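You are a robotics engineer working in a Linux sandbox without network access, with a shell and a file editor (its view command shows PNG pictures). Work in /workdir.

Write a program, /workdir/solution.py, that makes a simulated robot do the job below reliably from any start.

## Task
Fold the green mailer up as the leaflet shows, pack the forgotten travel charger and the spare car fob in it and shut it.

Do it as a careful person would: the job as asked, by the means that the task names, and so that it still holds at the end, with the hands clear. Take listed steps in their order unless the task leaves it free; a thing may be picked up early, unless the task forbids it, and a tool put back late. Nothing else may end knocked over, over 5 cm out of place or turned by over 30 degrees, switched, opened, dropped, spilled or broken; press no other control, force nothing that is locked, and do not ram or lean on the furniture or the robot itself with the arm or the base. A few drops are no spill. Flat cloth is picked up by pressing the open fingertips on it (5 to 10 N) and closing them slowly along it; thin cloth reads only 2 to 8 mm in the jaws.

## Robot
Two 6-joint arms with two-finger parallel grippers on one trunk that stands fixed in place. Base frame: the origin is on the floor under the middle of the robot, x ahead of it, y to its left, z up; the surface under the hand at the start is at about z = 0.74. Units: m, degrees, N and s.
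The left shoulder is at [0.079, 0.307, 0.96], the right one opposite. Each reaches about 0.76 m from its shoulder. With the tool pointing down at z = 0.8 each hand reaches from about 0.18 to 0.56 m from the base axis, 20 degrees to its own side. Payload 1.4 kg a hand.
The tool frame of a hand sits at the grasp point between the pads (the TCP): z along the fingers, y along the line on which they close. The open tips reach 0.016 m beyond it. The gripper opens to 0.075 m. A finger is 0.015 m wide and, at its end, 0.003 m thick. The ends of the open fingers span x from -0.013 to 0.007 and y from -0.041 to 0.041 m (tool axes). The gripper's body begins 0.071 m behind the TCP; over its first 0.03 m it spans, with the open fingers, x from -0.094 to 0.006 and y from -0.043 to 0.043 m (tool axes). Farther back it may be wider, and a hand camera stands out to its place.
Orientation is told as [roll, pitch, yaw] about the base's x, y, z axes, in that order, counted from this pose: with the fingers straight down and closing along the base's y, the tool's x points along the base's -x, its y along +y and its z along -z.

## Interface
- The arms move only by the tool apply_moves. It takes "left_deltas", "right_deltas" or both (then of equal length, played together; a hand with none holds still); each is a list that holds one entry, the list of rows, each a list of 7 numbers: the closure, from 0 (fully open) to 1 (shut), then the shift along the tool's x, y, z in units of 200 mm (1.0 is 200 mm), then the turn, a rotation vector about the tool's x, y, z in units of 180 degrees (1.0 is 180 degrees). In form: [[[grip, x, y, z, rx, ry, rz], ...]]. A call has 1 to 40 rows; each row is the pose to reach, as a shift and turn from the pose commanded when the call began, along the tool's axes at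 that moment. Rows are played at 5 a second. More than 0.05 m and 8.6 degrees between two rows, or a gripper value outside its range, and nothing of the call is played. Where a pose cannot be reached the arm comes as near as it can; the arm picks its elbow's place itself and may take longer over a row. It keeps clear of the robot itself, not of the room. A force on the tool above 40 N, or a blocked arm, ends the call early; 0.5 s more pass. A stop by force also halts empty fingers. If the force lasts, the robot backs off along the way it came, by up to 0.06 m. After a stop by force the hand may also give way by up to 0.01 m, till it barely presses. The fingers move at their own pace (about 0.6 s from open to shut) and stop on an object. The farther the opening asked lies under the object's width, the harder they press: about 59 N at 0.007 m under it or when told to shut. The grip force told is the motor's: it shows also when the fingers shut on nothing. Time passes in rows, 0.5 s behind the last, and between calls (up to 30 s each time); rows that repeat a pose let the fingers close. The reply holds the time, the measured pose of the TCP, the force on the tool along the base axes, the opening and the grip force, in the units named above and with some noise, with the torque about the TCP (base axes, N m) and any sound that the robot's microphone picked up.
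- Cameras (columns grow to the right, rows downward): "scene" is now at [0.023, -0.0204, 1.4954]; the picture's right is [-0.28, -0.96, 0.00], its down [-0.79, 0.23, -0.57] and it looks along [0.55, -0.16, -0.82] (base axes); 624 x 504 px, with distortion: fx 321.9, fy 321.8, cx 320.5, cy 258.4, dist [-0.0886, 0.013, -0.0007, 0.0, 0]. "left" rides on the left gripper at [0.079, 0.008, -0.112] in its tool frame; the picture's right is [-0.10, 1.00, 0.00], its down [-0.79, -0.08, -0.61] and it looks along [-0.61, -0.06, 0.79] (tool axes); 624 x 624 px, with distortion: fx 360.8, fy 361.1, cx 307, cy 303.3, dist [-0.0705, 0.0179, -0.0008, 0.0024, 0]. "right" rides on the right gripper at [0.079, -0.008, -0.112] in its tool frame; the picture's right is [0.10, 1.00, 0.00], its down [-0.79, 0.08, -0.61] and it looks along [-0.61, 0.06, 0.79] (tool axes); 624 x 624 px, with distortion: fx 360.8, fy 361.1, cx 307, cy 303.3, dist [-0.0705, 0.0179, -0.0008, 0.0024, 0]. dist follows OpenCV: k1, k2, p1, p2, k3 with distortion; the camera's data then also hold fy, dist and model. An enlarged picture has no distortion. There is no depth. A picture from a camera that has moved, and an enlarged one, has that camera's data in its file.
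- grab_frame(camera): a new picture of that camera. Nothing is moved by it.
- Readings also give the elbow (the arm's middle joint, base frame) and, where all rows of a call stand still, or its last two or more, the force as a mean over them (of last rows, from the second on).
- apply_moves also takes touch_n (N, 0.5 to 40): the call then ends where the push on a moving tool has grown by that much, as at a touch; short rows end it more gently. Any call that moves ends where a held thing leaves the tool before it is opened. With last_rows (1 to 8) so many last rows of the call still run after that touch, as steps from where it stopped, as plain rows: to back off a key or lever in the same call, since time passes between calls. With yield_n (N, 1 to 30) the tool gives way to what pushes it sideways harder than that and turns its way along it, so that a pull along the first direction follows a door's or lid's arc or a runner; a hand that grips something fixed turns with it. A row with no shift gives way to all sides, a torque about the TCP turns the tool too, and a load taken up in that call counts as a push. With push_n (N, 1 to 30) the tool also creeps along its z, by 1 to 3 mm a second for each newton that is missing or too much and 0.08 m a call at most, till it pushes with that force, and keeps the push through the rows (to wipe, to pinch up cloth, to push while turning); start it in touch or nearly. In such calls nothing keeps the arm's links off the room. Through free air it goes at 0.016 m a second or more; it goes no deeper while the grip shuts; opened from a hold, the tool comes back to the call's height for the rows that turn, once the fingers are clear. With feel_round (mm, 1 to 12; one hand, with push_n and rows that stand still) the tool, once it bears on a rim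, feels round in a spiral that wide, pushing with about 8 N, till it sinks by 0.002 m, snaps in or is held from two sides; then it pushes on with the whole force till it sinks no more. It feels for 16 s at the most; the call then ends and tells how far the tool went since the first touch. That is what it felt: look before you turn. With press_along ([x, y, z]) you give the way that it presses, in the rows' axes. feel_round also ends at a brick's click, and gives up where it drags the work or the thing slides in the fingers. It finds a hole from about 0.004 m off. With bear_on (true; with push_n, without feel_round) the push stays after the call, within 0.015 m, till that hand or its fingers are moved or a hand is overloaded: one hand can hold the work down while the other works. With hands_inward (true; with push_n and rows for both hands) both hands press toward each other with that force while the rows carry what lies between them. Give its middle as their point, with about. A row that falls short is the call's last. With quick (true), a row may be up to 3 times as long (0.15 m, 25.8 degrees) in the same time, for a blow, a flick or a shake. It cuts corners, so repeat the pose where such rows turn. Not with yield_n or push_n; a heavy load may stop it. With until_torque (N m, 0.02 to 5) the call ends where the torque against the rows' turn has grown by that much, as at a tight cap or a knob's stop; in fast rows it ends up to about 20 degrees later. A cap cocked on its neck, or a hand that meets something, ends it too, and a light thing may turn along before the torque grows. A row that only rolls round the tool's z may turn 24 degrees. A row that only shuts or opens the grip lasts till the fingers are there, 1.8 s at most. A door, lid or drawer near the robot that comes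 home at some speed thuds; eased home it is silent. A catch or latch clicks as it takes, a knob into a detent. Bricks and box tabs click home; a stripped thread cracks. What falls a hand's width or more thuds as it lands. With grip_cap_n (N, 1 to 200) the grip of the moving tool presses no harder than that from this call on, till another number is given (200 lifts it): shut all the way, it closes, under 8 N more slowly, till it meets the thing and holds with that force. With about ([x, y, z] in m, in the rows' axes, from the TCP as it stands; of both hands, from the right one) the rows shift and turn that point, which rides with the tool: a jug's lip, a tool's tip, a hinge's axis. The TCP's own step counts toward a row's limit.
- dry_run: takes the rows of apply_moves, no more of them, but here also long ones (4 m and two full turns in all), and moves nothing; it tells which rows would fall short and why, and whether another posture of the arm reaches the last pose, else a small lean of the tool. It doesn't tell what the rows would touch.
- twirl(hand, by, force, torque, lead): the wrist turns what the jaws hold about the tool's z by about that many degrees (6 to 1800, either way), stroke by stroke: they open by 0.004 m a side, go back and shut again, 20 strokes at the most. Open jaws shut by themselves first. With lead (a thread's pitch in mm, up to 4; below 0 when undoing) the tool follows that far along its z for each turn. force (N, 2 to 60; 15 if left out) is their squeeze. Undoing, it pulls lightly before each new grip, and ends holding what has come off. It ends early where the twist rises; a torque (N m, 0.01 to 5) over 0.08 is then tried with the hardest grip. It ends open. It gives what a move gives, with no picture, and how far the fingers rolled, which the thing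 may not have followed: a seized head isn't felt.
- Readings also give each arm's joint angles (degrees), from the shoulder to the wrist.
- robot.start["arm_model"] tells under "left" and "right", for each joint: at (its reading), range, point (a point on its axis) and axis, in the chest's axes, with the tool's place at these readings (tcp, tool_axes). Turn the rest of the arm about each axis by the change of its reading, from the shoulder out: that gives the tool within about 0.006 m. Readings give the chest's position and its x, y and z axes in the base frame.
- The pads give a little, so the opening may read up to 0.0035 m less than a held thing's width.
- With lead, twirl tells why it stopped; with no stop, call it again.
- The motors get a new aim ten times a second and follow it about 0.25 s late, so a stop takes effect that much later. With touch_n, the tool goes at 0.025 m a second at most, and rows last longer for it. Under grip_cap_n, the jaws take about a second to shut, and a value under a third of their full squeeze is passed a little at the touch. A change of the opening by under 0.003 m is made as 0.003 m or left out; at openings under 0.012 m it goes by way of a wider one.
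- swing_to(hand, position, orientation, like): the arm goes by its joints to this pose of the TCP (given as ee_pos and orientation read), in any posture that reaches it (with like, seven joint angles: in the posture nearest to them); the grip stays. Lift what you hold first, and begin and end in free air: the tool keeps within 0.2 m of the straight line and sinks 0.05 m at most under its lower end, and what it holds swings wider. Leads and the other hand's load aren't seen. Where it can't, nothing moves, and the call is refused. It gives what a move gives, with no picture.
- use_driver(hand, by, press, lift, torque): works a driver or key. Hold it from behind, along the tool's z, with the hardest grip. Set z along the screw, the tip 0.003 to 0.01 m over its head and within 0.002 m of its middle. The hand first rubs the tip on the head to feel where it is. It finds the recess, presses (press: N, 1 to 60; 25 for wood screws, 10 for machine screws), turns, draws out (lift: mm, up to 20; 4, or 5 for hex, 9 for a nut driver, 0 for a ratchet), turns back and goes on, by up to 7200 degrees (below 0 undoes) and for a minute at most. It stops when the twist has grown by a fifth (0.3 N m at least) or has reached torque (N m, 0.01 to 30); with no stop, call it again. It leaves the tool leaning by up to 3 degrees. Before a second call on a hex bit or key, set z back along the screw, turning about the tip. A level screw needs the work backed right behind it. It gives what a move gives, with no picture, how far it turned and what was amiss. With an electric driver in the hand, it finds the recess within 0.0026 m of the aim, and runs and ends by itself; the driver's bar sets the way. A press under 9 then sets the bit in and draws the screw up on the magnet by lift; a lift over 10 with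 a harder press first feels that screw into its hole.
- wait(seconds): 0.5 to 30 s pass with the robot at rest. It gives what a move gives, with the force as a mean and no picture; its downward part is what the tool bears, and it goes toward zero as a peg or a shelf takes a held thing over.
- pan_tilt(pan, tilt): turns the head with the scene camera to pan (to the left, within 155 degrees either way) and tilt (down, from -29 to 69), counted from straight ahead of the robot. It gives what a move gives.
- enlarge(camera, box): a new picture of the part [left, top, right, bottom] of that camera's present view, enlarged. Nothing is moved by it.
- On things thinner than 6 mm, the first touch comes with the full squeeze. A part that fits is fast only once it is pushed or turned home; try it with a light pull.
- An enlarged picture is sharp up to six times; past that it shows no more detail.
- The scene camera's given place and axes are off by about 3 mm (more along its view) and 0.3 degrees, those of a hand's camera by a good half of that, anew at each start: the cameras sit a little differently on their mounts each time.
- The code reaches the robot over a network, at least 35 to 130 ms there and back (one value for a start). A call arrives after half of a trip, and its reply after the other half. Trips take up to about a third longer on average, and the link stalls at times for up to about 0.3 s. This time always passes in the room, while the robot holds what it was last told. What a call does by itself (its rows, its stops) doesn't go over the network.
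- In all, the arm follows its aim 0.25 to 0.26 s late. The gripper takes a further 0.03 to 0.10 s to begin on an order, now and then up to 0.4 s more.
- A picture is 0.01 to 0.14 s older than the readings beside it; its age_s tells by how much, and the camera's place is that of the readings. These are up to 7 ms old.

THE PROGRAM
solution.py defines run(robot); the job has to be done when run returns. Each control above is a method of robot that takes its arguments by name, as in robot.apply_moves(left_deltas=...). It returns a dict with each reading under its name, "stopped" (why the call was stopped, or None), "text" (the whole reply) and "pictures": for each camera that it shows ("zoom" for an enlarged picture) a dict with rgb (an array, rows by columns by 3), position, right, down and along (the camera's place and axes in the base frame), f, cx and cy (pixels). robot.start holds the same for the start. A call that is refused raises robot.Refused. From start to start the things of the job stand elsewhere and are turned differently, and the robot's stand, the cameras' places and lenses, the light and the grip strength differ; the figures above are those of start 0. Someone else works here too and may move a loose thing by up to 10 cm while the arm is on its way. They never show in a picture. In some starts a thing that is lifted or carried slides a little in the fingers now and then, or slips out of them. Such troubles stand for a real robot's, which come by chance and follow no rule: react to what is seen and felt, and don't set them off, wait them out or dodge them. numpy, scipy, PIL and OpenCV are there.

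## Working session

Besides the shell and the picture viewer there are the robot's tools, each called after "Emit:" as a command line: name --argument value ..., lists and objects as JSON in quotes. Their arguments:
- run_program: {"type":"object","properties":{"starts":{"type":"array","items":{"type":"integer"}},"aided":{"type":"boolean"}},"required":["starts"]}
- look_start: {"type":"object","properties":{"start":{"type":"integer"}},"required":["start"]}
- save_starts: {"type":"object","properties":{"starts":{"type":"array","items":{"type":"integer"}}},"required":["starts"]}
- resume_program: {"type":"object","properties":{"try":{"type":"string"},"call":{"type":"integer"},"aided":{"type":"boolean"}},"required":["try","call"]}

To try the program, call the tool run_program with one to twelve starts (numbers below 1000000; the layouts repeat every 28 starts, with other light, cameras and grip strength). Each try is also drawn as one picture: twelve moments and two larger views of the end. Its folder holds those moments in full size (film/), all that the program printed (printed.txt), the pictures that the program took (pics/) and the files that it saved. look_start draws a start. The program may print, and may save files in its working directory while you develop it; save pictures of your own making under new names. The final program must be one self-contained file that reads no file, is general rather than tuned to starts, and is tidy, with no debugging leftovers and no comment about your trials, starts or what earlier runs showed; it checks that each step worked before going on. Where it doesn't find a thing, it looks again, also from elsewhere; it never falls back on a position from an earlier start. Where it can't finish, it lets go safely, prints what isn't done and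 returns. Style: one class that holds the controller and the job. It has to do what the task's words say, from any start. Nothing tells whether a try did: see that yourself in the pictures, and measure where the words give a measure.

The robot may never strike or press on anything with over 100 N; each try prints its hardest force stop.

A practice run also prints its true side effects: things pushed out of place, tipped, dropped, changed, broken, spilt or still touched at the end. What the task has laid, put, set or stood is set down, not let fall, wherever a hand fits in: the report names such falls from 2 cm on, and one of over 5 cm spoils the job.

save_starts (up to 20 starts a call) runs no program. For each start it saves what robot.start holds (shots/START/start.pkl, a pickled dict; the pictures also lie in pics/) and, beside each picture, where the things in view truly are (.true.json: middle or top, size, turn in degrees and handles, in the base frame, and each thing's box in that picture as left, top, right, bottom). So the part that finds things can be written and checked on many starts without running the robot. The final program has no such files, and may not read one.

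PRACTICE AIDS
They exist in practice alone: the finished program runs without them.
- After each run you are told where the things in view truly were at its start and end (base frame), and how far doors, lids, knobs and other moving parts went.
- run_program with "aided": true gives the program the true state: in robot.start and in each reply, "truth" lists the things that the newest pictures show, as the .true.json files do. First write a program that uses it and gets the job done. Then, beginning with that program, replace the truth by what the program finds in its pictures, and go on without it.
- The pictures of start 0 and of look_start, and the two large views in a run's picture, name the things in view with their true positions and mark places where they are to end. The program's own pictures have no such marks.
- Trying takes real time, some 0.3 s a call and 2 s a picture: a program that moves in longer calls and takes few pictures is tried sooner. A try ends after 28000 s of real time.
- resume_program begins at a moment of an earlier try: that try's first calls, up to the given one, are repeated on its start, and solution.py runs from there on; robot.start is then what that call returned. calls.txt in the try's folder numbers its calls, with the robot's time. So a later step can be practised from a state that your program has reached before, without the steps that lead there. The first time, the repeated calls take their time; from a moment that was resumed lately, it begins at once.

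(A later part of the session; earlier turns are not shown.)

```bash
cd /workdir && cat src/d_track*
```

```text
    # ------------------------------------------------------------------ keeping track

    def glances(self):
        """Yields the usual view of the table, and then views with the head and the hands elsewhere."""
        yield self.grab()
        for pan, way in ((0, REST._replace(at=vec(300, 290, 290))), (30, REST), (-30, REST)):
            self.move(dict.fromkeys(HANDS, [way]), 230, AHEAD)
            self.call("pan_tilt", pan=pan, tilt=HEAD_TILT)
            view = self.grab()
            try:
                yield view
            finally:
                self.call("pan_tilt", pan=0, tilt=HEAD_TILT)

    def survey(self):
        """Finds the flat mailer and the free room on the table, and chooses where to fold."""
        self.rest()
        self.call("pan_tilt", pan=0, tilt=HEAD_TILT)
        self.mailer = next(filter(None, map(self.find_blank, self.glances())), None)
        if self.mailer is None:
            raise RuntimeError("no flat green mailer is to be seen")
        self.overview = self.grab()
        self.look()
        self.read_table(self.overview)
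        self.lid_hand = "right" if abs(wrap(self.mailer["yaw"])) > 90 else "left"
        self.goal = {"x": np.clip(self.front_edge + 80, 385, 420), "y": 40 * SIDE[self.lid_hand],
                     "yaw": -90 - 90 * SIDE[self.lid_hand]}

    def relocate(self):
        """Searches the whole picture for a mailer that may have moved far."""
        view = self.grab()
        for span in (130, 40):
            self.mailer = self.scan(view, self.mailer, {
                key: (self.mailer[key] - span * scale, self.mailer[key] + span * scale)
                for key, scale in (("x", 1), ("y", 1), ("yaw", 0.35))})

    def look(self, ranges=None):
        """Brings the mailer's state up to date. `ranges` names the creases that have been worked on."""
        ranges = {name: span for name, span in (ranges or {}).items() if name not in self.fixed}
        for again in (False, True):
            if again:
                self.relocate()
            corners = np.vstack(self.outlines(self.mailer))
            view = self.enlarge(np.vstack([corners + (35, 35, 20), corners - (35, 35, 0)]))
            loose = [name for name in CREASES if name not in self.fixed]
            state = {**self.mailer, **{name: 0.0 for name in loose if abs(self.mailer[name]) < 5}}
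            spread = {"x": 10, "y": 10, "yaw": 3}
            spread.update({name: 2.5 if state[name] == 0 else 6 for name in loose})
            spread.update(dict.fromkeys(ranges, 8))
            state = self.scan(view, state, ranges)
            state = self.refine(view, state, spread)[0]
            state = self.scan(view, state, ranges)
            state, _, support = self.refine(view, state, spread)
            wood_share = view["warm"][self.silhouette(view, state) > 0].mean()
            if wood_share < 0.08 and sum(support.values()) > 25:
                self.mailer = state
                return
        raise RuntimeError("the mailer does not look as it should")

    def apart(self, frame):
        """How far the mailer is from a frame, and how far it is turned from it."""
        return (np.hypot(frame["x"] - self.mailer["x"], frame["y"] - self.mailer["y"]),
                abs(wrap(frame["yaw"] - self.mailer["yaw"])))

    def find_item(self, name):
        """Looks for an item on the table: its place as a frame with u along its length."""
        self.rest()
        for view in self.glances():
            for middle in self.item_candidates(view, name)[:4]:
                close = self.enlarge(middle + 70 * np.array([U, V, -U, -V]), view)
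                frame, match = self.fit_item(close, name, {"x": middle[0], "y": middle[1], "yaw": 0})
                if match > 0.75:
                    return frame
        raise RuntimeError(f"the {name} is not to be seen")

    # ------------------------------------------------------------------ handling the items

    def clearance(self):
        """How far each cell of the table is from where the mailer and the hands still have to go."""
        xs, ys = self.cells[..., 0] - self.goal["x"], np.abs(self.cells[..., 1])
        needed = np.hypot(xs, ys) < 130
        if len(self.latched) < 2:
            needed = (np.hypot(xs, (ys - 20).clip(0)) < 245) | ((np.abs(xs - 30) < 80) & (ys < 410))
        needed = needed.astype(np.uint8)
        way = vec(*(self.goal[key] - self.mailer[key] for key in "xy"), wrap(self.goal["yaw"] - self.mailer["yaw"]))
        for share in np.linspace(0, 1, 9):
            state = {**self.mailer, **{key: self.mailer[key] + share * part
                                       for key, part in zip(("x", "y", "yaw"), way)}}
            for outline in self.outlines(state):
                cv2.fillPoly(needed, [((outline - self.cells[0, 0])[:, 1::-1] / 4).astype(np.int32)], 1)
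        return 4 * cv2.distanceTransform(1 - needed, cv2.DIST_L2, 5)

    @staticmethod
    def hover(way):
        return shifted(backed(way, 30), 0, 0, 75)

    def grasp(self, hand, frame, lean=30, skew=0):
        """The waypoint in an item's frame at which a hand can take it by its long sides, or None."""
        options = []
        for camera in (skew, skew + 180):
            grip = Way(7 * UP, tool(camera, lean), OPEN)
            way = self.placed(hand, grip, frame)
            lens = way.at + way.axes @ (79, 0, -128)
            if lens[1] > 185 and min(self.plan(hand, w)[1] for w in (way, self.hover(way))) > 5:
                options.append((np.linalg.norm((lens - SHOULDER)[:2]), grip))
        return min(options, key=lambda option: option[0], default=(0, None))[1]

    def take(self, hand, name, frame, grip):
        """Aims at an item with the hand's camera and grips it. Returns the waypoint of the grip."""
        self.move({hand: [self.hover(self.placed(hand, grip, frame))] * 3}, 230, AHEAD)
        frame, match = self.fit_item(self.hand_view(hand), name, frame, 8)
        if match < 0.65:
            raise RuntimeError(f"the {name} is no longer where it was seen")
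        way = self.placed(hand, grip, frame)
        self.move({hand: [shifted(backed(way, 20), 0, 0, 20), backed(way, 20), way]}, 100, AHEAD)
        if self.where(hand, frame=AHEAD).at[2] > way.at[2] + 7:
            raise RuntimeError(f"the fingers did not get down beside the {name}")
        way = way._replace(gap=0)
        self.move({hand: [way]}, frame=AHEAD, squeeze=ITEM_GRIP)
        if min(abs(self.width(hand) + 1 - side) for side in ITEMS[name][:2] if side < 60) > 5:
            raise RuntimeError(f"the jaws did not shut on the {name}'s sides")
        self.loads[hand] = way
        return way

    def set_down(self, hand, way, frame):
        """Lowers the held item till it bears on what is under it, and lets go."""
        self.move({hand: [way._replace(force=-2 * UP)] * 2}, 60, frame, ITEM_GRIP)
        way = way._replace(gap=self.width(hand) + 11)
        self.move({hand: [way] * 3 + [shifted(way, 0, -5, 105)]}, 130, frame, ITEM_GRIP)
        del self.loads[hand]

    def park(self, name, frame):
        """Carries an item low over the table to the nearest spot that is out of the way and easy to reach."""
        hands = sorted(HANDS, key=lambda hand: SIDE[hand] * (frame["y"] + 60))
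        choices = ((hand, lean, skew) for hand in hands for skew in (0, -15, 15, -30, 30, -45, 45)
                   for lean in (30, 45, 10) if self.grasp(hand, frame, lean, skew))
        hand, lean, skew = next(choices, (None, 0, 0))
        if hand is None:
            raise RuntimeError(f"the {name} is out of reach")
        spots = self.cells[::3, ::3][(np.minimum(self.clearance() - 62, self.room - 55) > 0)[::3, ::3]]
        outward = spots[:, :2] - (SHOULDER[1], -SIDE[hand] * SHOULDER[0])
        distance = np.linalg.norm(outward, axis=1)
        cost = np.hypot(spots[:, 0] - frame["x"], spots[:, 1] - frame["y"]) + np.abs(distance - 400).clip(70)
        cost[(distance > 540) | (distance < 300) | (SIDE[hand] * spots[:, 1] > -150)] = np.inf
        places = ({"x": spots[k, 0], "y": spots[k, 1], "yaw": bearing(outward[k])}
                  for k in np.argsort(cost)[:60] if np.isfinite(cost[k]))
        place = next((place for place in places if self.grasp(hand, place) and self.grasp(hand, place, lean)), None)
        if place is None:
            raise RuntimeError(f"there is no free spot for the {name}")
        source = self.take(hand, name, frame, self.grasp(hand, frame, lean, skew))
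        target = self.placed(hand, self.grasp(hand, place, lean), place)._replace(gap=0)
        self.move({hand: [shifted(source, 0, 0, 16), shifted(target, 0, 0, 16)]}, 150, AHEAD, ITEM_GRIP)
        self.set_down(hand, target, AHEAD)

    def make_handy(self, name):
        """Sees to it that an item lies out of the way and easy to take. Returns the hand for it and its frame."""
        for _ in range(3):
            frame = self.find_item(name)
            hand = "left" if frame["y"] > 0 else "right"
            cell = (vec(frame["y"], frame["x"]) - self.cells[0, 0, 1::-1]) / 4
            if self.sample(self.clearance(), cell[None], 99)[0] > 45 and self.grasp(hand, frame):
                return hand, frame
            self.park(name, frame)
        raise RuntimeError(f"the {name} does not stay out of the way")

    def pack(self, name):
        """Sets an item on the box's floor, the charger to the left and the fob to the right."""
        self.look()
        if self.is_packed(name):
            return
        hand, frame = self.make_handy(name)
        source = self.take(hand, name, frame, self.grasp(hand, frame))
        place = Way(vec(31 * SIDE[hand] * (1 if name == "fob" else -1), 4, 10), tool(-90, 30))
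        lifted, beside = shifted(source, 0, 0, 16), self.placed(hand, place._replace(at=vec(240, -25, 25)))
        aside = shifted(lifted, max(beside.at[0] - lifted.at[0], 0), 0, 0)
        self.move({hand: [lifted, aside, beside]}, 170, AHEAD, ITEM_GRIP)
        self.look()
        self.move({hand: [place._replace(at=vec(160, -12, 25)), place._replace(at=vec(145, -8, 96)),
                          shifted(place, 0, -10, 86), shifted(place, 0, 0, 25)]}, 150, squeeze=ITEM_GRIP)
        self.set_down(hand, place, None)
        self.stand_by(hand)
        self.look()
        if not self.is_packed(name):
            raise RuntimeError(f"the {name} is not to be seen in the box")

    def is_packed(self, name):
        """Whether the item shows on the box's floor."""
        axes, origin = self.panel_frames(self.mailer)["base"]
        floor = np.array([(u, v, 15) for u in range(-78, 79, 3) for v in range(-22, 50, 3)]) @ axes.T + origin
        view = self.enlarge(floor)
        seen = 9 * self.sample(self.item_pixels(view, name), self.project(view, floor)).sum()
        return seen > 0.35 * ITEMS[name][0] * ITEMS[name][1]
```

```bash
cd /workdir && cat src/e_fold*
```

```text
    # ------------------------------------------------------------------ the flat mailer

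    def drag(self):
        """One stroke of two pressing fingertips that takes the flat mailer toward its goal."""
        mailer, turn = self.mailer, wrap(self.goal["yaw"] - self.mailer["yaw"])
        forward_reach = max(np.vstack(self.outlines(dict(mailer, x=0, yaw=yaw)))[:, 0].max()
                            for yaw in mailer["yaw"] + np.linspace(0, np.clip(turn, -45, 45), 5))
        start = vec(mailer["x"], mailer["y"], 0) + 12 * heading(mailer["yaw"] + 90)
        end = vec(min(self.goal["x"], self.back_limit - 15 - forward_reach), self.goal["y"], 0)
        shift = end + 12 * heading(self.goal["yaw"] + 90) - start
        slack = 25 / max(np.linalg.norm(shift) + 1.8 * abs(turn), 10)  # the fingers travel a little in vain
        stroke_turn, stroke_shift = (1.45 + slack) * turn, (1.05 + slack) * shift
        gain = min(1, 62 / (abs(stroke_turn) + 1e-6), 120 / (np.linalg.norm(stroke_shift) + 1e-6))
        frames = [dict(zip("xy", start + share * gain * stroke_shift), yaw=(share - 0.5) * gain * stroke_turn - 90)
                  for share in np.linspace(0, 1, 5)]
        strokes = {}
        for hand in HANDS:
            points = [self.placed(hand, Way(vec(104, 0, CARD), np.eye(3)), frame).at for frame in frames]
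            for tilt, toward in ((20, 0), *((tilt, bearing(SHOULDER - points[2])) for tilt in (20, 33, 46))):
                strokes[hand] = [Way(point, tool(-90, 0, tilt, toward), force=3.5 * unit(point - last) - 7 * UP)
                                 for point, last in zip(points, points[:1] + points)]
                if min(self.plan(hand, way)[1] for way in strokes[hand] + [shifted(strokes[hand][0], 0, 0, 50)]) > 6:
                    break
        self.move({hand: [shifted(stroke[0], 0, 0, 50)] for hand, stroke in strokes.items()}, 230, AHEAD)
        self.move({hand: [shifted(stroke[0], 0, 0, 9), *stroke, stroke[-1]._replace(force=-3.5 * UP),
                          shifted(stroke[-1], 0, 0, 20)] for hand, stroke in strokes.items()}, 65, AHEAD)
        self.move({hand: [shifted(stroke[-1], 80, 0, 80)] for hand, stroke in strokes.items()}, 230, AHEAD)
        self.mailer = dict(mailer, x=mailer["x"] + gain * shift[0], y=mailer["y"] + gain * shift[1],
                           yaw=mailer["yaw"] + 0.8 * gain * turn)
        self.relocate()

    def pry(self, hand, edge, roll):
        """Kinks up a flat flap that ends at u = edge: one finger pins the card behind the crease, the
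        other grips the edge, and the hand rolls."""
        def edge_finger(u, z, force=(0, 0, 0), tilt=10):
            return Way(vec(u, 0, z), tool(-90, 0, tilt), OPEN, (0, -OPEN / 2, TIP), force)

        def pinning_finger(tilt, gap, width, force):
            return Way(vec(edge - 76.5, 0, CARD), tool(-90, 0, tilt), gap, (0, width / 2 + 1.5, TIP), force)

        landing = edge_finger(edge + 8, 0, -2 * UP)
        self.move({hand: [edge_finger(edge + 8, 30)]}, 230)
        self.move({hand: [edge_finger(edge + 8, 6), landing]}, 60)
        self.feel_table(hand, landing)
        self.move({hand: [edge_finger(edge + 8, 0, -0.8 * UP), edge_finger(edge - 1, 0, -0.8 * UP - U)]}, 50)
        edge = self.where(hand, landing.point).at[0]
        press = -27 * UP - 1.2 * U
        self.move({hand: [edge_finger(edge, 0, -1.5 * UP - 1.2 * U, 4.2), pinning_finger(4.2, OPEN, OPEN, press)]}, 80)
        self.move({hand: [pinning_finger(4.2, 0, OPEN, press)]}, squeeze=8)
        gripped = width = self.width(hand)
        if gripped > 55:
            edge += 74 - gripped
            self.move({hand: [pinning_finger(-roll * 74 / gripped, 0, gripped - 2, -27 * UP)]}, 60, squeeze=8)
            width = self.width(hand)
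        tilt = -13 if gripped > 55 else 4
        self.move({hand: [pinning_finger(tilt - 1, 0, width, -27 * UP), pinning_finger(tilt, OPEN, width, -13 * UP),
                          shifted(pinning_finger(tilt, OPEN, OPEN, 0), 4, 0, 20)]}, 60, squeeze=8)
        self.stand_by(hand, camera=-90)

    def wedge(self, hand, edge, v=0):
        """Slides the shut fingers under a kinked-up flap that ends at u = edge."""
        landing = Way(vec(edge + 14, v, 2.5), tool(-90, 0, 55), force=-1.5 * UP)
        self.move({hand: [shifted(landing, 0, 0, 45)]}, 230)
        self.move({hand: [shifted(landing, 0, 0, 7.5), landing]}, 60)
        self.feel_table(hand, landing)
        self.move({hand: [shifted(landing, 0, 0, 2.5), shifted(landing, -29, 0, 2.5)]}, 60)

    def pin_base(self, hand, way, force):
        self.move({hand: [shifted(way, 0, 0, 40)]}, 200)
        self.move({hand: [shifted(way, 0, 0, 9), way, way._replace(force=-force * UP)]}, 80)

    @staticmethod
    def behind_wall(angles, distance, tilt, force=0.0, v=0):
        """Shut fingers that push on a wall of the mailer that lies sideways, or on the lid beyond it."""
        at, inward = along_chain(U, HALF_DEPTH, (WALL, LID), angles, distance)
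        return Way(at + v * V, tool(-90, 0, tilt), force=force * inward)

    def overbend_wall(self, hand, tilts, distance, v=0):
        """Pushes a wall far past upright and keeps it there, so that it springs back to about upright."""
        def pushes(angles, effort):
            return [self.behind_wall([angle], distance, np.interp(angle, list(tilts), list(tilts.values())),
                                     effort * np.interp(angle, (15, 50, 70, 147), (0.3, 1.5, 2.5, 5.7)), v)
                    for angle in angles]

        self.move({hand: pushes(tilts, 1)}, 80)
        self.wait(9)
        self.move({hand: pushes((125, 100, 75, 55), 0)}, 100)

    def raise_back_wall(self):
        """Lifts the lid till the fingers fit behind the back wall, and folds that."""
        hand, holder = self.lid_hand, OTHER[self.lid_hand]
        pin = Way(vec(30, 0, CARD), tool(-90, 0, 53))

        def free(u, z, tilt, lean=0):
            return Way(vec(u, 0, z), tool(-90, lean, tilt))

        self.pin_base(holder, pin, 15)
        if self.mailer["back"] < 28:
            self.wedge(hand, HALF_DEPTH + WALL + LID + TUCK)
            self.move({hand: [self.behind_wall((3, 3, 14), 222, 62, 0.3), self.behind_wall((10, 9, 15), 212, 72, 0.4),
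                              free(222, 74, 80, 8), free(190, 78, 80, 4)]}, 100)
            self.move({hand: [self.behind_wall((40, 20), 156, 78, 0.6), self.behind_wall((60, 25), 162, 74, 0.8),
                              self.behind_wall((80, 30), 168, 70, 1)]}, 120)
            approach = [self.behind_wall((55, 20), 160, 72), self.behind_wall((32, 6), 150, 78)]
        else:
            approach = [free(310, 60, 70)]
        self.move({hand: approach + [free(150, 50, 77), free(108, 19, 71)]}, 120)
        self.overbend_wall(hand, {35: 72, 50: 74, 70: 70, 90: 60, 110: 54, 125: 49, 147: 45}, 52)
        self.move({hand: [free(170, 60, 65), free(240, 90, 55)],
                   holder: [shifted(pin, 0, 0, 27), shifted(pin, 30, 0, 60)]}, 200)
        self.stand_by(camera=-90)

    @staticmethod
    def over_lid():
        """The way by which the hand on the lid's side gets over the standing lid to the base."""
        return [Way(vec(200, -20, 210), tool(-90, 20, 25)), Way(vec(170, -30, 268), tool(-90, 35, 10)),
                Way(vec(10, -30, 268), tool(-90, 35)), Way(vec(10, -20, 150), tool(-90, 40))]

    def raise_front_wall(self):
        hand, holder = OTHER[self.lid_hand], self.lid_hand
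        pin = Way(vec(15, -20, 7), tool(-90, 40))
        self.move({holder: self.over_lid()}, 230)
        self.pin_base(holder, pin, 13)
        self.wedge(hand, HALF_DEPTH + WALL, -25)
        self.overbend_wall(hand, {15: 58, 30: 62, 50: 62, 70: 60, 90: 56, 110: 54, 125: 52, 147: 50}, 54, -25)
        self.move({hand: [Way(vec(160, -20, 80), tool(-90, 0, 45))], holder: [shifted(pin, -5, 0, 35)]}, 150)
        self.move({holder: self.over_lid()[::-1]}, 230)
        self.stand_by(camera=-90)

    def turn_round(self):
        """Takes the mailer by its front wall and turns it to face the robot."""
        hand, start = self.lid_hand, self.mailer
        if abs(wrap(start["yaw"] + 90)) > 45 and not self.held:
            self.move({hand: self.over_lid()[:3]}, 230)
        way = self.held.way if self.held else self.pinch_front_wall(hand, start)
        frames = [{"x": start["x"] + share * (self.goal["x"] - start["x"]), "y": (1 - share) * start["y"],
                   "yaw": start["yaw"] + share * wrap(-90 - start["yaw"])} for share in np.linspace(0, 1, 7)]
        self.move({hand: [self.placed(hand, shifted(way, 0, 0, 1), frame) for frame in frames]}, 75, AHEAD)
        self.mailer = {**start, **frames[-1]}
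        self.bear_down(hand, "front wall", way)

    # ------------------------------------------------------------------ holding the mailer

    def pinch(self, hand, way, frame=None):
        self.move({hand: [way._replace(gap=0)] * 4}, frame=frame)
        if not 0.8 < self.width(hand) < 14:
            raise RuntimeError(f"the {hand} hand missed its hold on the mailer")
        return way._replace(gap=0)

    def pinch_front_wall(self, hand, frame):
        """Pinches the front wall, leaning out a little so that its ears swing clear of the side walls."""
        def at(slope):
            return turned(FRONT_WALL, spin(U, 90 - slope), (0, -HALF_DEPTH, CARD / 2))._replace(gap=52)

        found = at(self.mailer["front"])._replace(axes=FRONT_WALL.axes)
        self.move({hand: [shifted(found, 0, 0, 110), found]}, 150, frame)
        return self.pinch(hand, at(86), frame)

    def pinch_lid(self, hand):
        """Pinches the lid's top corner and stands the back wall up by it."""
        found = on_lid(LID_CORNER, self.mailer["back"], self.mailer["lid"])._replace(axes=LID_CORNER.axes, gap=66)
        upright = on_lid(LID_CORNER, 89 if self.latched else 86, 1)._replace(gap=66)
        self.move({hand: [shifted(backed(upright, 85), 50, -20, 0), backed(found, 80), found, upright]})
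        return self.pinch(hand, upright)

    def pinch_double_wall(self, hand):
        wall = DOUBLE_WALL._replace(gap=34)
        self.move({hand: [shifted(wall, 60, -20, 110), shifted(wall, 0, 0, 75), wall]})
        return self.pinch(hand, wall)

    def bear_down(self, hand, part, way):
        """Presses the mailer onto the table by a part that the hand pinches."""
        self.move({hand: [way._replace(force=-6 * UP)] * 2}, 70)
        self.held = Hold(hand, part, self.where(hand)._replace(force=-6 * UP), self.site())

    def hold(self, hand, part):
        """Has a hand keep the mailer in place by a part of it."""
        if self.held and self.held[:2] != (hand, part):
            self.release()
        if not self.held:
            self.bear_down(hand, part, self.pinch_lid(hand) if part == "lid" else
                           self.pinch_double_wall(hand) if part == "double wall" else
                           self.pinch_front_wall(hand, self.site()))
            self.look()

    def let_go(self, hand, part):
        """Takes the load off a hand that pinches the mailer, opens it and draws it back."""
        here = self.where(hand)._replace(gap=0)
        opened = here._replace(gap=50 if part == "lid" else 34)
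        clear = backed(opened, 90) if part == "lid" else shifted(opened, 0, 0, 75)
        self.move({hand: [here, here, opened, opened, opened, clear]})
        self.stand_by(hand)

    def release(self):
        if self.held:
            held, self.held = self.held, None
            self.let_go(held.hand, held.part)
            self.look()

    # ------------------------------------------------------------------ ears and side walls

    def overbend_flap(self, hand, hinge, facing, reach, top, effort):
        """Pushes an upright flap round its crease to the angle `top` and keeps it there. `facing` is 1
        for a flap at the back and -1 for one at the front."""
        def push(angle, force=0.0, distance=0.0):
            outward = heading(facing * (90 - angle))
            at = hinge + (reach + angle / 14) * heading(-facing * angle) + (5.5 + distance) * outward
            axes = tool(-90, 0.4 * max(angle - 70, 0), 60) if facing > 0 else tool(0, 47)
            return Way(at, axes, force=-force * outward)

        ready = push(0, distance=14)
        approach = ((75, 0, 35), (30, 0, 8)) if facing > 0 else ((60, 0, 75), (10, 0, 60))
        path = [Way(vec(270, -15, 175), tool(-90, 10))] * (facing > 0)
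        self.move({hand: path + [shifted(ready, *offset) for offset in approach] + [ready]}, 210)
        self.move({hand: [push(angle, effort + angle / 70) for angle in (0, 30, 60, 90, 115, top)]}, 90)
        self.wait(5)
        self.move({hand: [push(115), push(90), push(65), shifted(push(65), 70, 0, 35)]}, 160)
        self.stand_by(hand, camera=-90 if facing > 0 else 0)

    def fold_ear(self, hand, wall, extra):
        self.hold(OTHER[hand], "lid" if wall == "back" else "front wall")
        facing = 1 if wall == "back" else -1
        hinge = vec(93, facing * (HALF_DEPTH + 22 / np.tan(np.radians(self.mailer[wall]))), 22)
        self.overbend_flap(hand, hinge, facing, 30, 146 + 4 * facing + extra, 0)

    @staticmethod
    def behind_side(angles, tilt, lean, gap, force):
        """The inner finger pushing near the end of the side's inner wall, the other one outside."""
        at, inward = along_chain(U, HALF_WIDTH, (WALL, RIM), angles, WALL + RIM + 51)
        axes = tool(-90, lean, tilt)
        thickness = 3 if inward @ axes[:, 1] > 0 else 0
        return Way(at, axes, gap, (5 if lean else 0, gap / 2 + thickness, TIP), force * inward)

    def roll_side(self, hand):
        """Stands a side up, rolls its inner wall over the ears and presses its tabs home."""
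        holder, clicks = OTHER[hand], self.clicks
        self.hold(holder, "double wall" if holder in self.latched else "lid")
        _, _, held, frame = self.held
        under = Way(vec(218, 0, 6), tool(-90, 0, 55))
        self.move({holder: [turned(shifted(held, 0, 0, 0), spin(V, 4), HALF_WIDTH * U)]}, 80, frame)
        self.move({hand: [shifted(under, 37, 0, 34)]}, 200)
        self.move({hand: [shifted(under, 34, 0, 1), under]}, 80)
        self.move({holder: [held]}, 80, frame)
        for speed, stage in (
                (100, [((15, 6, 6), 60, 0, 0, 0.3), ((35, 10, 10), 60, 10, 0, 0.5), ((55, 18, 15), 50, 24, 0, 0.7)]),
                (80, [((75, 28, 24), 35, 35, 35, 0.8), ((88, 38, 34), 20, 35, 75, 1)]),
                (60, [((90, 46, 44), 12, 35, 75, 1.1), ((90, 57, 55), 8, 35, 75, 1.3)]),
                (60, [((90, 68, 66), 4, 35, 55, 1.5), ((90, 80, 78), 0, 35, 32, 1.5)])):
            path = [self.behind_side(*entry) for entry in stage]
            self.move({hand: path}, speed, glide=True)
            if np.linalg.norm(self.where(hand, path[-1].point).at - path[-1].at) > 18:
                raise RuntimeError("the side wall jams")
        self.move({hand: [self.behind_side((90, 90, 90), 0, 35, 9, 0)._replace(gap=0)] * 2})
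        if self.width(hand) > 14:
            raise RuntimeError("the side wall does not close")
        here = self.where(hand)
        for force in (17, 24):
            if self.clicks < clicks + 2:
                self.move({hand: [here._replace(force=-6 * UP),
                                  shifted(here, 0, 0, -5)._replace(force=-force * UP)]}, 60, squeeze=10)
        if self.clicks < clicks + 2:
            raise RuntimeError("the tabs did not click home")
        self.latch(hand)
        self.let_go(hand, "double wall")
        self.release()

    def latch(self, hand):
        """Notes that a side is done, which fixes its creases."""
        angles = {f"{hand} {name}": angle for name, angle in
                  {"front ear": 90, "back ear": 90, "outer": 90, "rim": 82, "inner": 98}.items()}
        self.latched.add(hand)
        self.fixed.update(angles)
        self.mailer.update(angles, front=88, back=88)

    # ------------------------------------------------------------------ the lid

    def bend_wing(self, hand, extra):
        self.hold(OTHER[hand], "lid")
        self.overbend_flap(hand, vec(84.8, HALF_DEPTH, 134), 1, 35, 153 + extra, 1.3)

    def kink_tuck(self, hand):
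        """Pinches the tuck flap and rolls it forward, as far as the wings allow."""
        flap = Way(vec(55, HALF_DEPTH, 202), tool(0, 65))

        def at(angle, gap=0, force=(0, 0, 0)):
            return on_lid(flap, 90, -angle / 30, angle)._replace(gap=gap, force=force)

        self.release()
        start = on_lid(flap, self.mailer["back"], self.mailer["lid"], self.mailer["tuck"])._replace(gap=50)
        self.move({hand: [backed(start, 100), start]}, 180)
        self.pinch(hand, start)
        self.move({hand: [at(angle, 0, V - 6 * UP) for angle in (15, 40, 60, 84)]}, 100)
        self.wait(5)
        self.move({hand: [at(62), at(45), at(45, 30), at(45, 30), backed(at(45, 30), 70)]}, 120)
        self.stand_by(hand)

    @staticmethod
    def on_tuck(lid, tuck, distance, force=0.0, clear=0.0):
        """A fingertip that pushes on the tuck flap's face at a distance from its crease."""
        at, inward = along_chain(V, HALF_DEPTH, (WALL, LID), (90, lid, tuck), WALL + LID + distance)
        axes = tool(0, 40, np.interp(lid + tuck, (70, 160), (0, 30)), -90)
        return Way(at - (4.5 + clear) * inward, axes, force=force * inward)

    @staticmethod
    def on_tuck_edge(lid, tuck, force=0.0, clear=0.0):
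        """The fingers' slanted ridge that pushes the tuck flap's free edge toward the lid's hinge."""
        at = along_chain(V, HALF_DEPTH, (WALL, LID), (90, lid, tuck), WALL + LID + TUCK)[0]
        axes = tool(-90, np.interp(tuck, (47, 65, 90, 120), (14, 16, 23, 32)))
        radius = at - (0, HALF_DEPTH, WALL + CARD / 2)
        push = 100 * np.cross(U, radius) / (radius @ radius) - force * unit(radius)
        return Way(at - clear * axes @ unit(vec(-1, 0, 1)), axes, 0, (-16.3, 0, TIP - 11.3), push * (force > 0))

    @staticmethod
    def backstop(force=0.0, clear=0.0, height=0.0):
        """A fingertip behind the back wall that keeps the box from sliding."""
        return Way(vec(-15, 63.5 + clear, 48 + height), tool(0, 45, 12, 90), force=-force * V)

    def set_backstop(self, hand):
        self.move({hand: [BEHIND_BOX, self.backstop(0, 31, 20), self.backstop(0, 11), self.backstop()]}, 200)

    def clear_backstop(self, hand):
        self.move({hand: [self.backstop(0, 20), self.backstop(0, 31, 40), BEHIND_BOX]}, 200)
        self.stand_by()

    def train_lid(self, hand):
        """Swings the lid down once, so that it stays half shut with the wings inside."""
        start, tuck = self.mailer["lid"], self.mailer["tuck"]
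        ready = self.on_tuck(start, tuck, 24, clear=15)
        self.move({hand: [shifted(ready, 110, 0, 40), shifted(ready, 0, 0, 25), ready]}, 200)
        self.move({hand: [self.on_tuck(lid, tuck + lid / 14, 24, lid / 40) for lid in np.linspace(start, 83, 7)]}, 80)
        self.wait(4)
        clear = self.on_tuck(44, tuck, 24, clear=35)
        self.move({hand: [self.on_tuck(62, tuck + 2, 24), self.on_tuck(44, tuck, 24), clear,
                          shifted(clear, 140, 0, 10)]}, 150)
        self.stand_by(hand)

    def curl_tuck(self, hand):
        """Bends the tuck flap further by its edge, so that a push on its face no longer slips."""
        stop, lid, tuck = OTHER[hand], self.mailer["lid"], self.mailer["tuck"]
        ready = self.on_tuck_edge(lid, tuck, clear=14)
        self.move({hand: [shifted(ready, 150, 0, 40), shifted(ready, 0, 0, 30), ready]}, 200)
        self.set_backstop(stop)
        self.move({hand: [self.on_tuck_edge(lid, tuck + 2, 0.5), self.on_tuck_edge(46, max(tuck + 5, 65), 1.8),
                          self.on_tuck_edge(44, 90, 2.5), self.on_tuck_edge(42, 122, 3.2)],
                   stop: [self.backstop(force) for force in (0, 0.5, 1, 1.8)]}, 60)
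        self.wait(5)
        clear = self.on_tuck_edge(46, 66, clear=20)
        self.move({hand: [self.on_tuck_edge(44, 90, 1), self.on_tuck_edge(46, 66), clear, shifted(clear, 0, 0, 25),
                          shifted(clear, 150, 0, 40)], stop: [self.backstop()]}, 100)
        self.clear_backstop(stop)

    def tuck_in(self, hand):
        """Pushes the tuck flap in over the front wall and the lid down till the flap stays inside."""
        stop, lid, tuck = OTHER[hand], self.mailer["lid"], self.mailer["tuck"] + 3
        ready = self.on_tuck(lid, tuck, 40, clear=35)
        self.move({hand: [shifted(ready, 150, 0, 20), ready, self.on_tuck(lid, tuck, 40, clear=8)]}, 200)
        self.set_backstop(stop)
        pushes = ((lid, tuck, 0, 0), (49, 80, 1.2, 0), (51, 92, 2.2, 0.5), (53, 112, 3.5, 2), (60, 113, 3.5, 2),
                  (67, 111, 3.5, 2))
        self.move({hand: [self.on_tuck(lid, tuck, 40, force) for lid, tuck, force, _ in pushes],
                   stop: [self.backstop(push[3]) for push in pushes]}, 55)
        clear = self.on_tuck(67, 100, 40, clear=15)
        self.move({hand: [self.on_tuck(67, 100, 40, 1), clear, shifted(clear, 0, 0, 65), shifted(clear, 150, 0, 80)],
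                   stop: [self.backstop()]}, 100)
        self.clear_backstop(stop)

    def press_lid(self, hand):
        def on_top(lid, force=0.0, clear=0.0):
            at, inward = along_chain(V, HALF_DEPTH, (WALL,), (90, lid), WALL + 88)
            return Way(at - (3.5 + clear) * inward, tool(0, 38), force=force * inward)

        lid = self.mailer["lid"]
        self.move({hand: [shifted(on_top(lid, clear=40), 110, 0, 10), on_top(lid, clear=25)]}, 200)
        self.move({hand: [on_top(lid), on_top(max(lid, 78), 3), on_top(90, 5), on_top(91, 8)]}, 60)
        self.wait(7)
        self.move({hand: [on_top(90), on_top(90, clear=70)]}, 150)
        self.stand_by(hand)
```

```bash
cd /workdir && cat src/f_job* && cat dev/wrap.py && cat dev/l.sh mkdev.sh dev/ed.py && ls dev runs
```

```text
    # ------------------------------------------------------------------ the job

    def steps(self):
        """The job's steps, each as: what it is, the action (given the number of tries so far), the creases
        that it moves with the ranges to search for them, and the test of its result."""
        def at_least(name, angle):
            return lambda: self.mailer[name] > angle

        def near_goal():
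            return all(np.less(self.apart(self.goal), (12, 4.5)))

        first, second = self.lid_hand, OTHER[self.lid_hand]
        yield Step("learn where the hands truly are", lambda _: self.calibrate(FIRST_SIGHTS))
        for name in ITEMS:
            yield Step(f"clear the {name} out of the way", lambda _, name=name: self.make_handy(name), tries=6)
        yield Step("turn the flat mailer sideways", lambda _: self.drag(), {}, near_goal, 10)
        yield Step("learn where the hands are over it", lambda _: self.calibrate(SECOND_SIGHTS))
        yield Step("kink the front wall", lambda tries: self.pry(second, 116, 23 + 2 * tries),
                   {"front": (0, 30)}, at_least("front", 6.5), 5)
        yield Step("kink the tuck flap", lambda tries: self.pry(first, 296, 25 + 2 * tries),
                   {"tuck": (0, 30)}, at_least("tuck", 6.5), 5)
        yield Step("raise the back wall", lambda _: self.raise_back_wall(), {"back": (0, 100)}, at_least("back", 66))
        yield Step("raise the front wall", lambda _: self.raise_front_wall(),
                   {"front": (0, 100)}, at_least("front", 74))
        self.goal = dict(AHEAD, x=np.clip(self.front_edge + 59, 385, 395))
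        yield Step("turn the mailer to the front", lambda _: self.turn_round(), {"back": (55, 95)},
                   lambda: all(np.less(self.apart(self.goal), (25, 8))))
        for hand, wall in ((second, "front"), (first, "front"), (first, "back"), (second, "back")):
            ear = f"{hand} {wall} ear"
            yield Step(f"fold in the {ear}", lambda tries, hand=hand, wall=wall: self.fold_ear(hand, wall, 6 * tries),
                       {ear: (0, 130)}, at_least(ear, 82))
        for hand in (second, first):
            yield Step(f"roll in the {hand} side", lambda _, hand=hand: self.roll_side(hand),
                       {f"{hand} {part}": (0, 100) for part in ("outer", "rim", "inner")},
                       lambda hand=hand: hand in self.latched)
        for name in ITEMS:
            yield Step(f"pack the {name}", lambda _, name=name: self.pack(name), tries=5)
        for hand in HANDS:
            yield Step(f"bend the {hand} wing", lambda tries, hand=hand: self.bend_wing(hand, 5 * tries),
                       {f"{hand} wing": (0, 130)}, at_least(f"{hand} wing", 87))
        yield Step("bend the tuck flap", lambda _: self.kink_tuck("left"), {"tuck": (0, 70)}, at_least("tuck", 34))
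        self.fixed.update(f"{hand} wing" for hand in HANDS)
        lid = {"lid": (0, 94), "tuck": (30, 110)}
        yield Step("lower the lid", lambda _: self.train_lid("left"), lid, at_least("lid", 38))
        yield Step("curl the tuck flap", lambda _: self.curl_tuck("left"), lid, at_least("tuck", 56))
        yield Step("tuck the flap in", lambda _: self.tuck_in("left"), lid, at_least("lid", 61), 5)
        yield Step("press the lid shut", lambda _: self.press_lid("left"), lid, at_least("lid", 86))

    def attempt(self, step):
        """Does a step till it is seen to have worked, or as often as it may be tried."""
        for tries in range(step.tries):
            try:
                step.action(tries)
                self.look(step.ranges)
                acted = True
            except RuntimeError as trouble:
                print(f"{step.what}: {trouble}")
                self.withdraw()
                self.look(step.ranges)
                acted = False
            if step.test() if step.test else acted:
                return
        raise RuntimeError("it did not work in several tries")

    def run(self):
        doing = "find the mailer"
        try:
            self.survey()
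            for step in self.steps():
                doing = step.what
                self.attempt(step)
            self.rest()
            print("The mailer is folded, packed and shut.")
        except RuntimeError as trouble:
            print(f"Not done: {doing} and all after it ({trouble}).")
            self.withdraw()


def run(robot):
    MailerJob(robot).run()


# ---------------- dev wrapper
import pickle,time,glob,traceback
np.set_printoptions(precision=1,suppress=True,linewidth=220)
TN={'front wall':'front','back wall':'back','lid':'lid','tuck flap':'tuck'}
for _h in HANDS: TN.update({f'{_h} front ear':f'{_h} front ear',f'{_h} back ear':f'{_h} back ear',f'{_h} lid wing':f'{_h} wing',f'{_h} outer wall':f'{_h} outer',f'{_h} wall top':f'{_h} rim',f'{_h} inner wall':f'{_h} inner'})
def short(n): return ''.join(w[0] for w in n.split()).upper()
class Done(BaseException): pass
class Dev(MailerJob):
    def __init__(s,robot,resume=None,until=None):
        s.f=open('log.txt','w',buffering=1); s.n=0; s.t0=time.time(); s.truth={}; s.items={}; s.meta=[]; s.until=until; s.skip=None; s.shown={}
        if resume:
            d=pickle.load(open(glob.glob(f'/workdir/runs/{resume[0]}*/state_{resume[1]}.pkl')[0],'rb')); s.skip=d.pop('what'); s.__dict__.update(d); s.robot=robot; s.held=s.held and Hold(*s.held[:2],Way(*s.held[2]),s.held[3])
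        else: MailerJob.__init__(s,robot)
        s.note(robot.start)
    def say(s,*a): print(f"[{s.n} t{s.reading['t']:.0f}]",*a,file=s.f)
    def note(s,r):
        for t in r.get('truth') or []:
            if t['name']=='green mailer': s.truth.update(x=1000*t['centre'][0],y=1000*t['centre'][1],yaw=t['yaw'],tilt=t['tilt'])
            elif t['name'][13:] in TN: s.truth[TN[t['name'][13:]]]=t['now']
            elif t['name'].split()[-1] in ITEMS: s.items[t['name'].split()[-1]]=vec(1000*t['centre'][0],1000*t['centre'][1],t['yaw'],1000*t['centre'][2]-740)
    def call(s,name,**kw):
        s.n+=1; r=MailerJob.call(s,name,**kw); s.note(r)
        for x in r.get('text','').split('\n'):
            if any(w in x for w in('reach','heard','stopped')): s.say('  !!',x)
        return r
    def changes(s):
        o=''
        for k,v in s.truth.items():
            if abs(v-s.shown.get(k,0))>=1.5: o+=f' {short(k) if k in CREASES else k}{v:.0f}'; s.shown[k]=v
        for k,v in s.items.items():
            if np.abs(wrap(v-s.shown.get(k,v))).max()>=2: o+=f' {k}{np.round(v).astype(int).tolist()}'; s.shown[k]=v
            s.shown.setdefault(k,v)
        return o
    def move(s,paths,speed=180,frame=None,squeeze=200,glide=False):
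        try: MailerJob.move(s,paths,speed,frame,squeeze,glide)
        finally:
            o=''
            for h,p in paths.items():
                w=s.where(h,p[-1].point,frame); i=lambda v:str(np.round(v).astype(int).tolist()).replace(' ','')
                o+=f" {h[0]}{i(p[-1].at)} e{i(w.at-p[-1].at)} F{i(s.reading[h+'_ft_force'])}"+(f' w{s.width(h):.1f}' if abs(s.width(h)-p[-1].gap)>1.5 else '')
            s.say(o,'|',s.changes())
    def report(s,tag):
        m,t=s.mailer,s.truth
        o=' '.join(f"{k}{m[k]:.0f}({wrap(m[k]-t.get(k,m[k])):+.1f})" for k in('x','y','yaw'))
        s.say(tag,o,' '.join(f"{short(k)}{m[k]:.0f}({m[k]-t.get(k,m[k]):+.0f})" for k in CREASES if k not in s.fixed and (abs(m[k])>3 or abs(t.get(k,0))>3)))
    def look(s,ranges=None):
        before=dict(s.mailer); t=time.process_time()
        try: MailerJob.look(s,ranges)
        finally: s.meta.append(dict(n=s.n,before=before,ranges=ranges,fixed=set(s.fixed),truth=dict(s.truth),after=dict(s.mailer),wood=dict(s.wood))); s.report(f'LOOK({time.process_time()-t:.1f}s)')
    def relocate(s): MailerJob.relocate(s); s.report('RELOCATE')
    def read_table(s,v): MailerJob.read_table(s,v); s.say('table',s.front_edge,s.back_limit)
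    def fit_item(s,v,n,*a):
        f,q=MailerJob.fit_item(s,v,n,*a); p=vec(*f.values()); d=p-s.items.get(n,np.r_[p,0])[:3]; d[2]=(d[2]+90)%180-90; s.say('item',n,p,'err',d,f'{q:.2f}'); return f,q
    def sight_blank(s,h):
        k=len(s.sightings[h]); MailerJob.sight_blank(s,h)
        if len(s.sightings[h])==k: s.say('no sighting',h)
    def fit_errors(s,h):
        m=MailerJob.fit_errors(s,h); s.last_fit=getattr(s,'last_fit',{}); s.last_fit[h]=(s.errors[h].copy(),m); return m
    def calibrate(s,p):
        try: MailerJob.calibrate(s,p)
        finally:
            for h,(e,m) in getattr(s,'last_fit',{}).items(): s.say('cal',h,e,'misfit',m)
    def feel_table(s,h,w):
        z=s.errors[h][8]; MailerJob.feel_table(s,h,w); s.say('  table dz %.1f'%(s.errors[h][8]-z))
    def is_packed(s,n): r=MailerJob.is_packed(s,n); s.say('packed?',n,r,s.items.get(n)); return r
    def survey(s):
        if not s.skip: MailerJob.survey(s)
    def withdraw(s): s.say('WITHDRAW'); traceback.print_exc(limit=-3,file=s.f) if __import__('sys').exc_info()[0] else 0; MailerJob.withdraw(s)
    def attempt(s,step):
        if s.skip and step.what!=s.skip: return
        s.skip=None
        d=dict({k:v for k,v in s.__dict__.items() if k not in('robot','f','t0','meta','until','skip')},what=step.what)
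        if s.held: d['held']=(*s.held[:2],tuple(s.held.way),s.held.frame)
        try: pickle.dump(d,open(f'state_{s.n}.pkl','wb'))
        except Exception as e: s.say('no state',e)
        s.say(f'=== {step.what} (wall {time.time()-s.t0:.0f})')
        if s.until and step.what.startswith(s.until): raise Done
        MailerJob.attempt(s,step)
def run(robot):
    j=Dev(robot,**OPTIONS)
    try: j.run()
    except Done: pass
    except Exception: traceback.print_exc(file=j.f); print('DEV CRASH')
    finally: pickle.dump(j.meta,open('meta.pkl','wb')); j.say('END',j.truth,j.items,'wall %.0f'%(time.time()-j.t0))
#!/bin/sh
# l.sh RUN_START FROM [TO] : log lines between step headers
r=${1%_*}; s=${1#*_}; awk -v a="=== $2" -v b="=== ${3:-ZZZ}" 'index($0,a){p=1} index($0,b){p=0} p' /workdir/runs/${r}_start$s/log.txt | grep -v '^  File\|^    \|^Traceback\|END {' | cut -c1-${W:-170}
#!/bin/sh
cd /workdir; ./build.sh && (cat job.py dev/wrap.py; echo "OPTIONS=dict($1)") > solution.py; python3 -c "import solution"
"""sub(old,new[,all]) / between(start,end,new): edit whichever src file holds the text; warns and goes on"""
import glob
def _find(a,files=None):
    fs=[f for f in (files or sorted(glob.glob('/workdir/src/*.py'))) if a in open(f).read()]
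    if not fs: print('NOT FOUND:',repr(a[:80]))
    return fs
def sub(a,b,every=False,file=None):
    fs=_find(a,file and ['/workdir/'+file])
    if not every and sum(open(f).read().count(a) for f in fs)>1: print('AMBIGUOUS:',repr(a[:80])); return
    for f in fs: s=open(f).read(); open(f,'w').write(s.replace(a,b))
def between(a,b,new,file=None):
    for f in _find(a,file and ['/workdir/'+file])[:1]:
        s=open(f).read(); i=s.index(a); k=s.find(b,i+1) if b else len(s)
        if k<0: print('END NOT FOUND:',repr(b[:80])); return
        open(f,'w').write(s[:i]+new+s[k:])
dev:
__pycache__
blank.py
cal26.pkl
cal4.pkl
dry.pkl
ed.py
exp.py
fake.py
kin.py
l.sh
lib.py
m.py
model.py
mont.py
pics.py
prim.py
reach.py
relook.py
wrap.py

runs:
003_start1
004_start1
005_start1
006_start4
007_start4
008_start4
009_start4
010_start4
011_start4
012_start4
013_start4
014_start4
015_start4
016_start4
017_start4
018_start4
019_start4
020_start4
021_start4
022_start4
023_start4
024_start4
025_start4
026_start26
027_start26
028_start26
029_start26
030_start26
031_start26
032_start26
033_start26
034_start26
035_start26
036_start26
037_start26
038_start26
039_start26
040_start26
041_start26
042_start26
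043_start26
044_start26
045_start26
046_start26
047_start26
048_start26
049_start13
049_start17
049_start24
049_start4
050_start13
050_start17
050_start26
050_start4
051_start13
051_start17
051_start26
051_start4
052_start13
052_start17
052_start26
```

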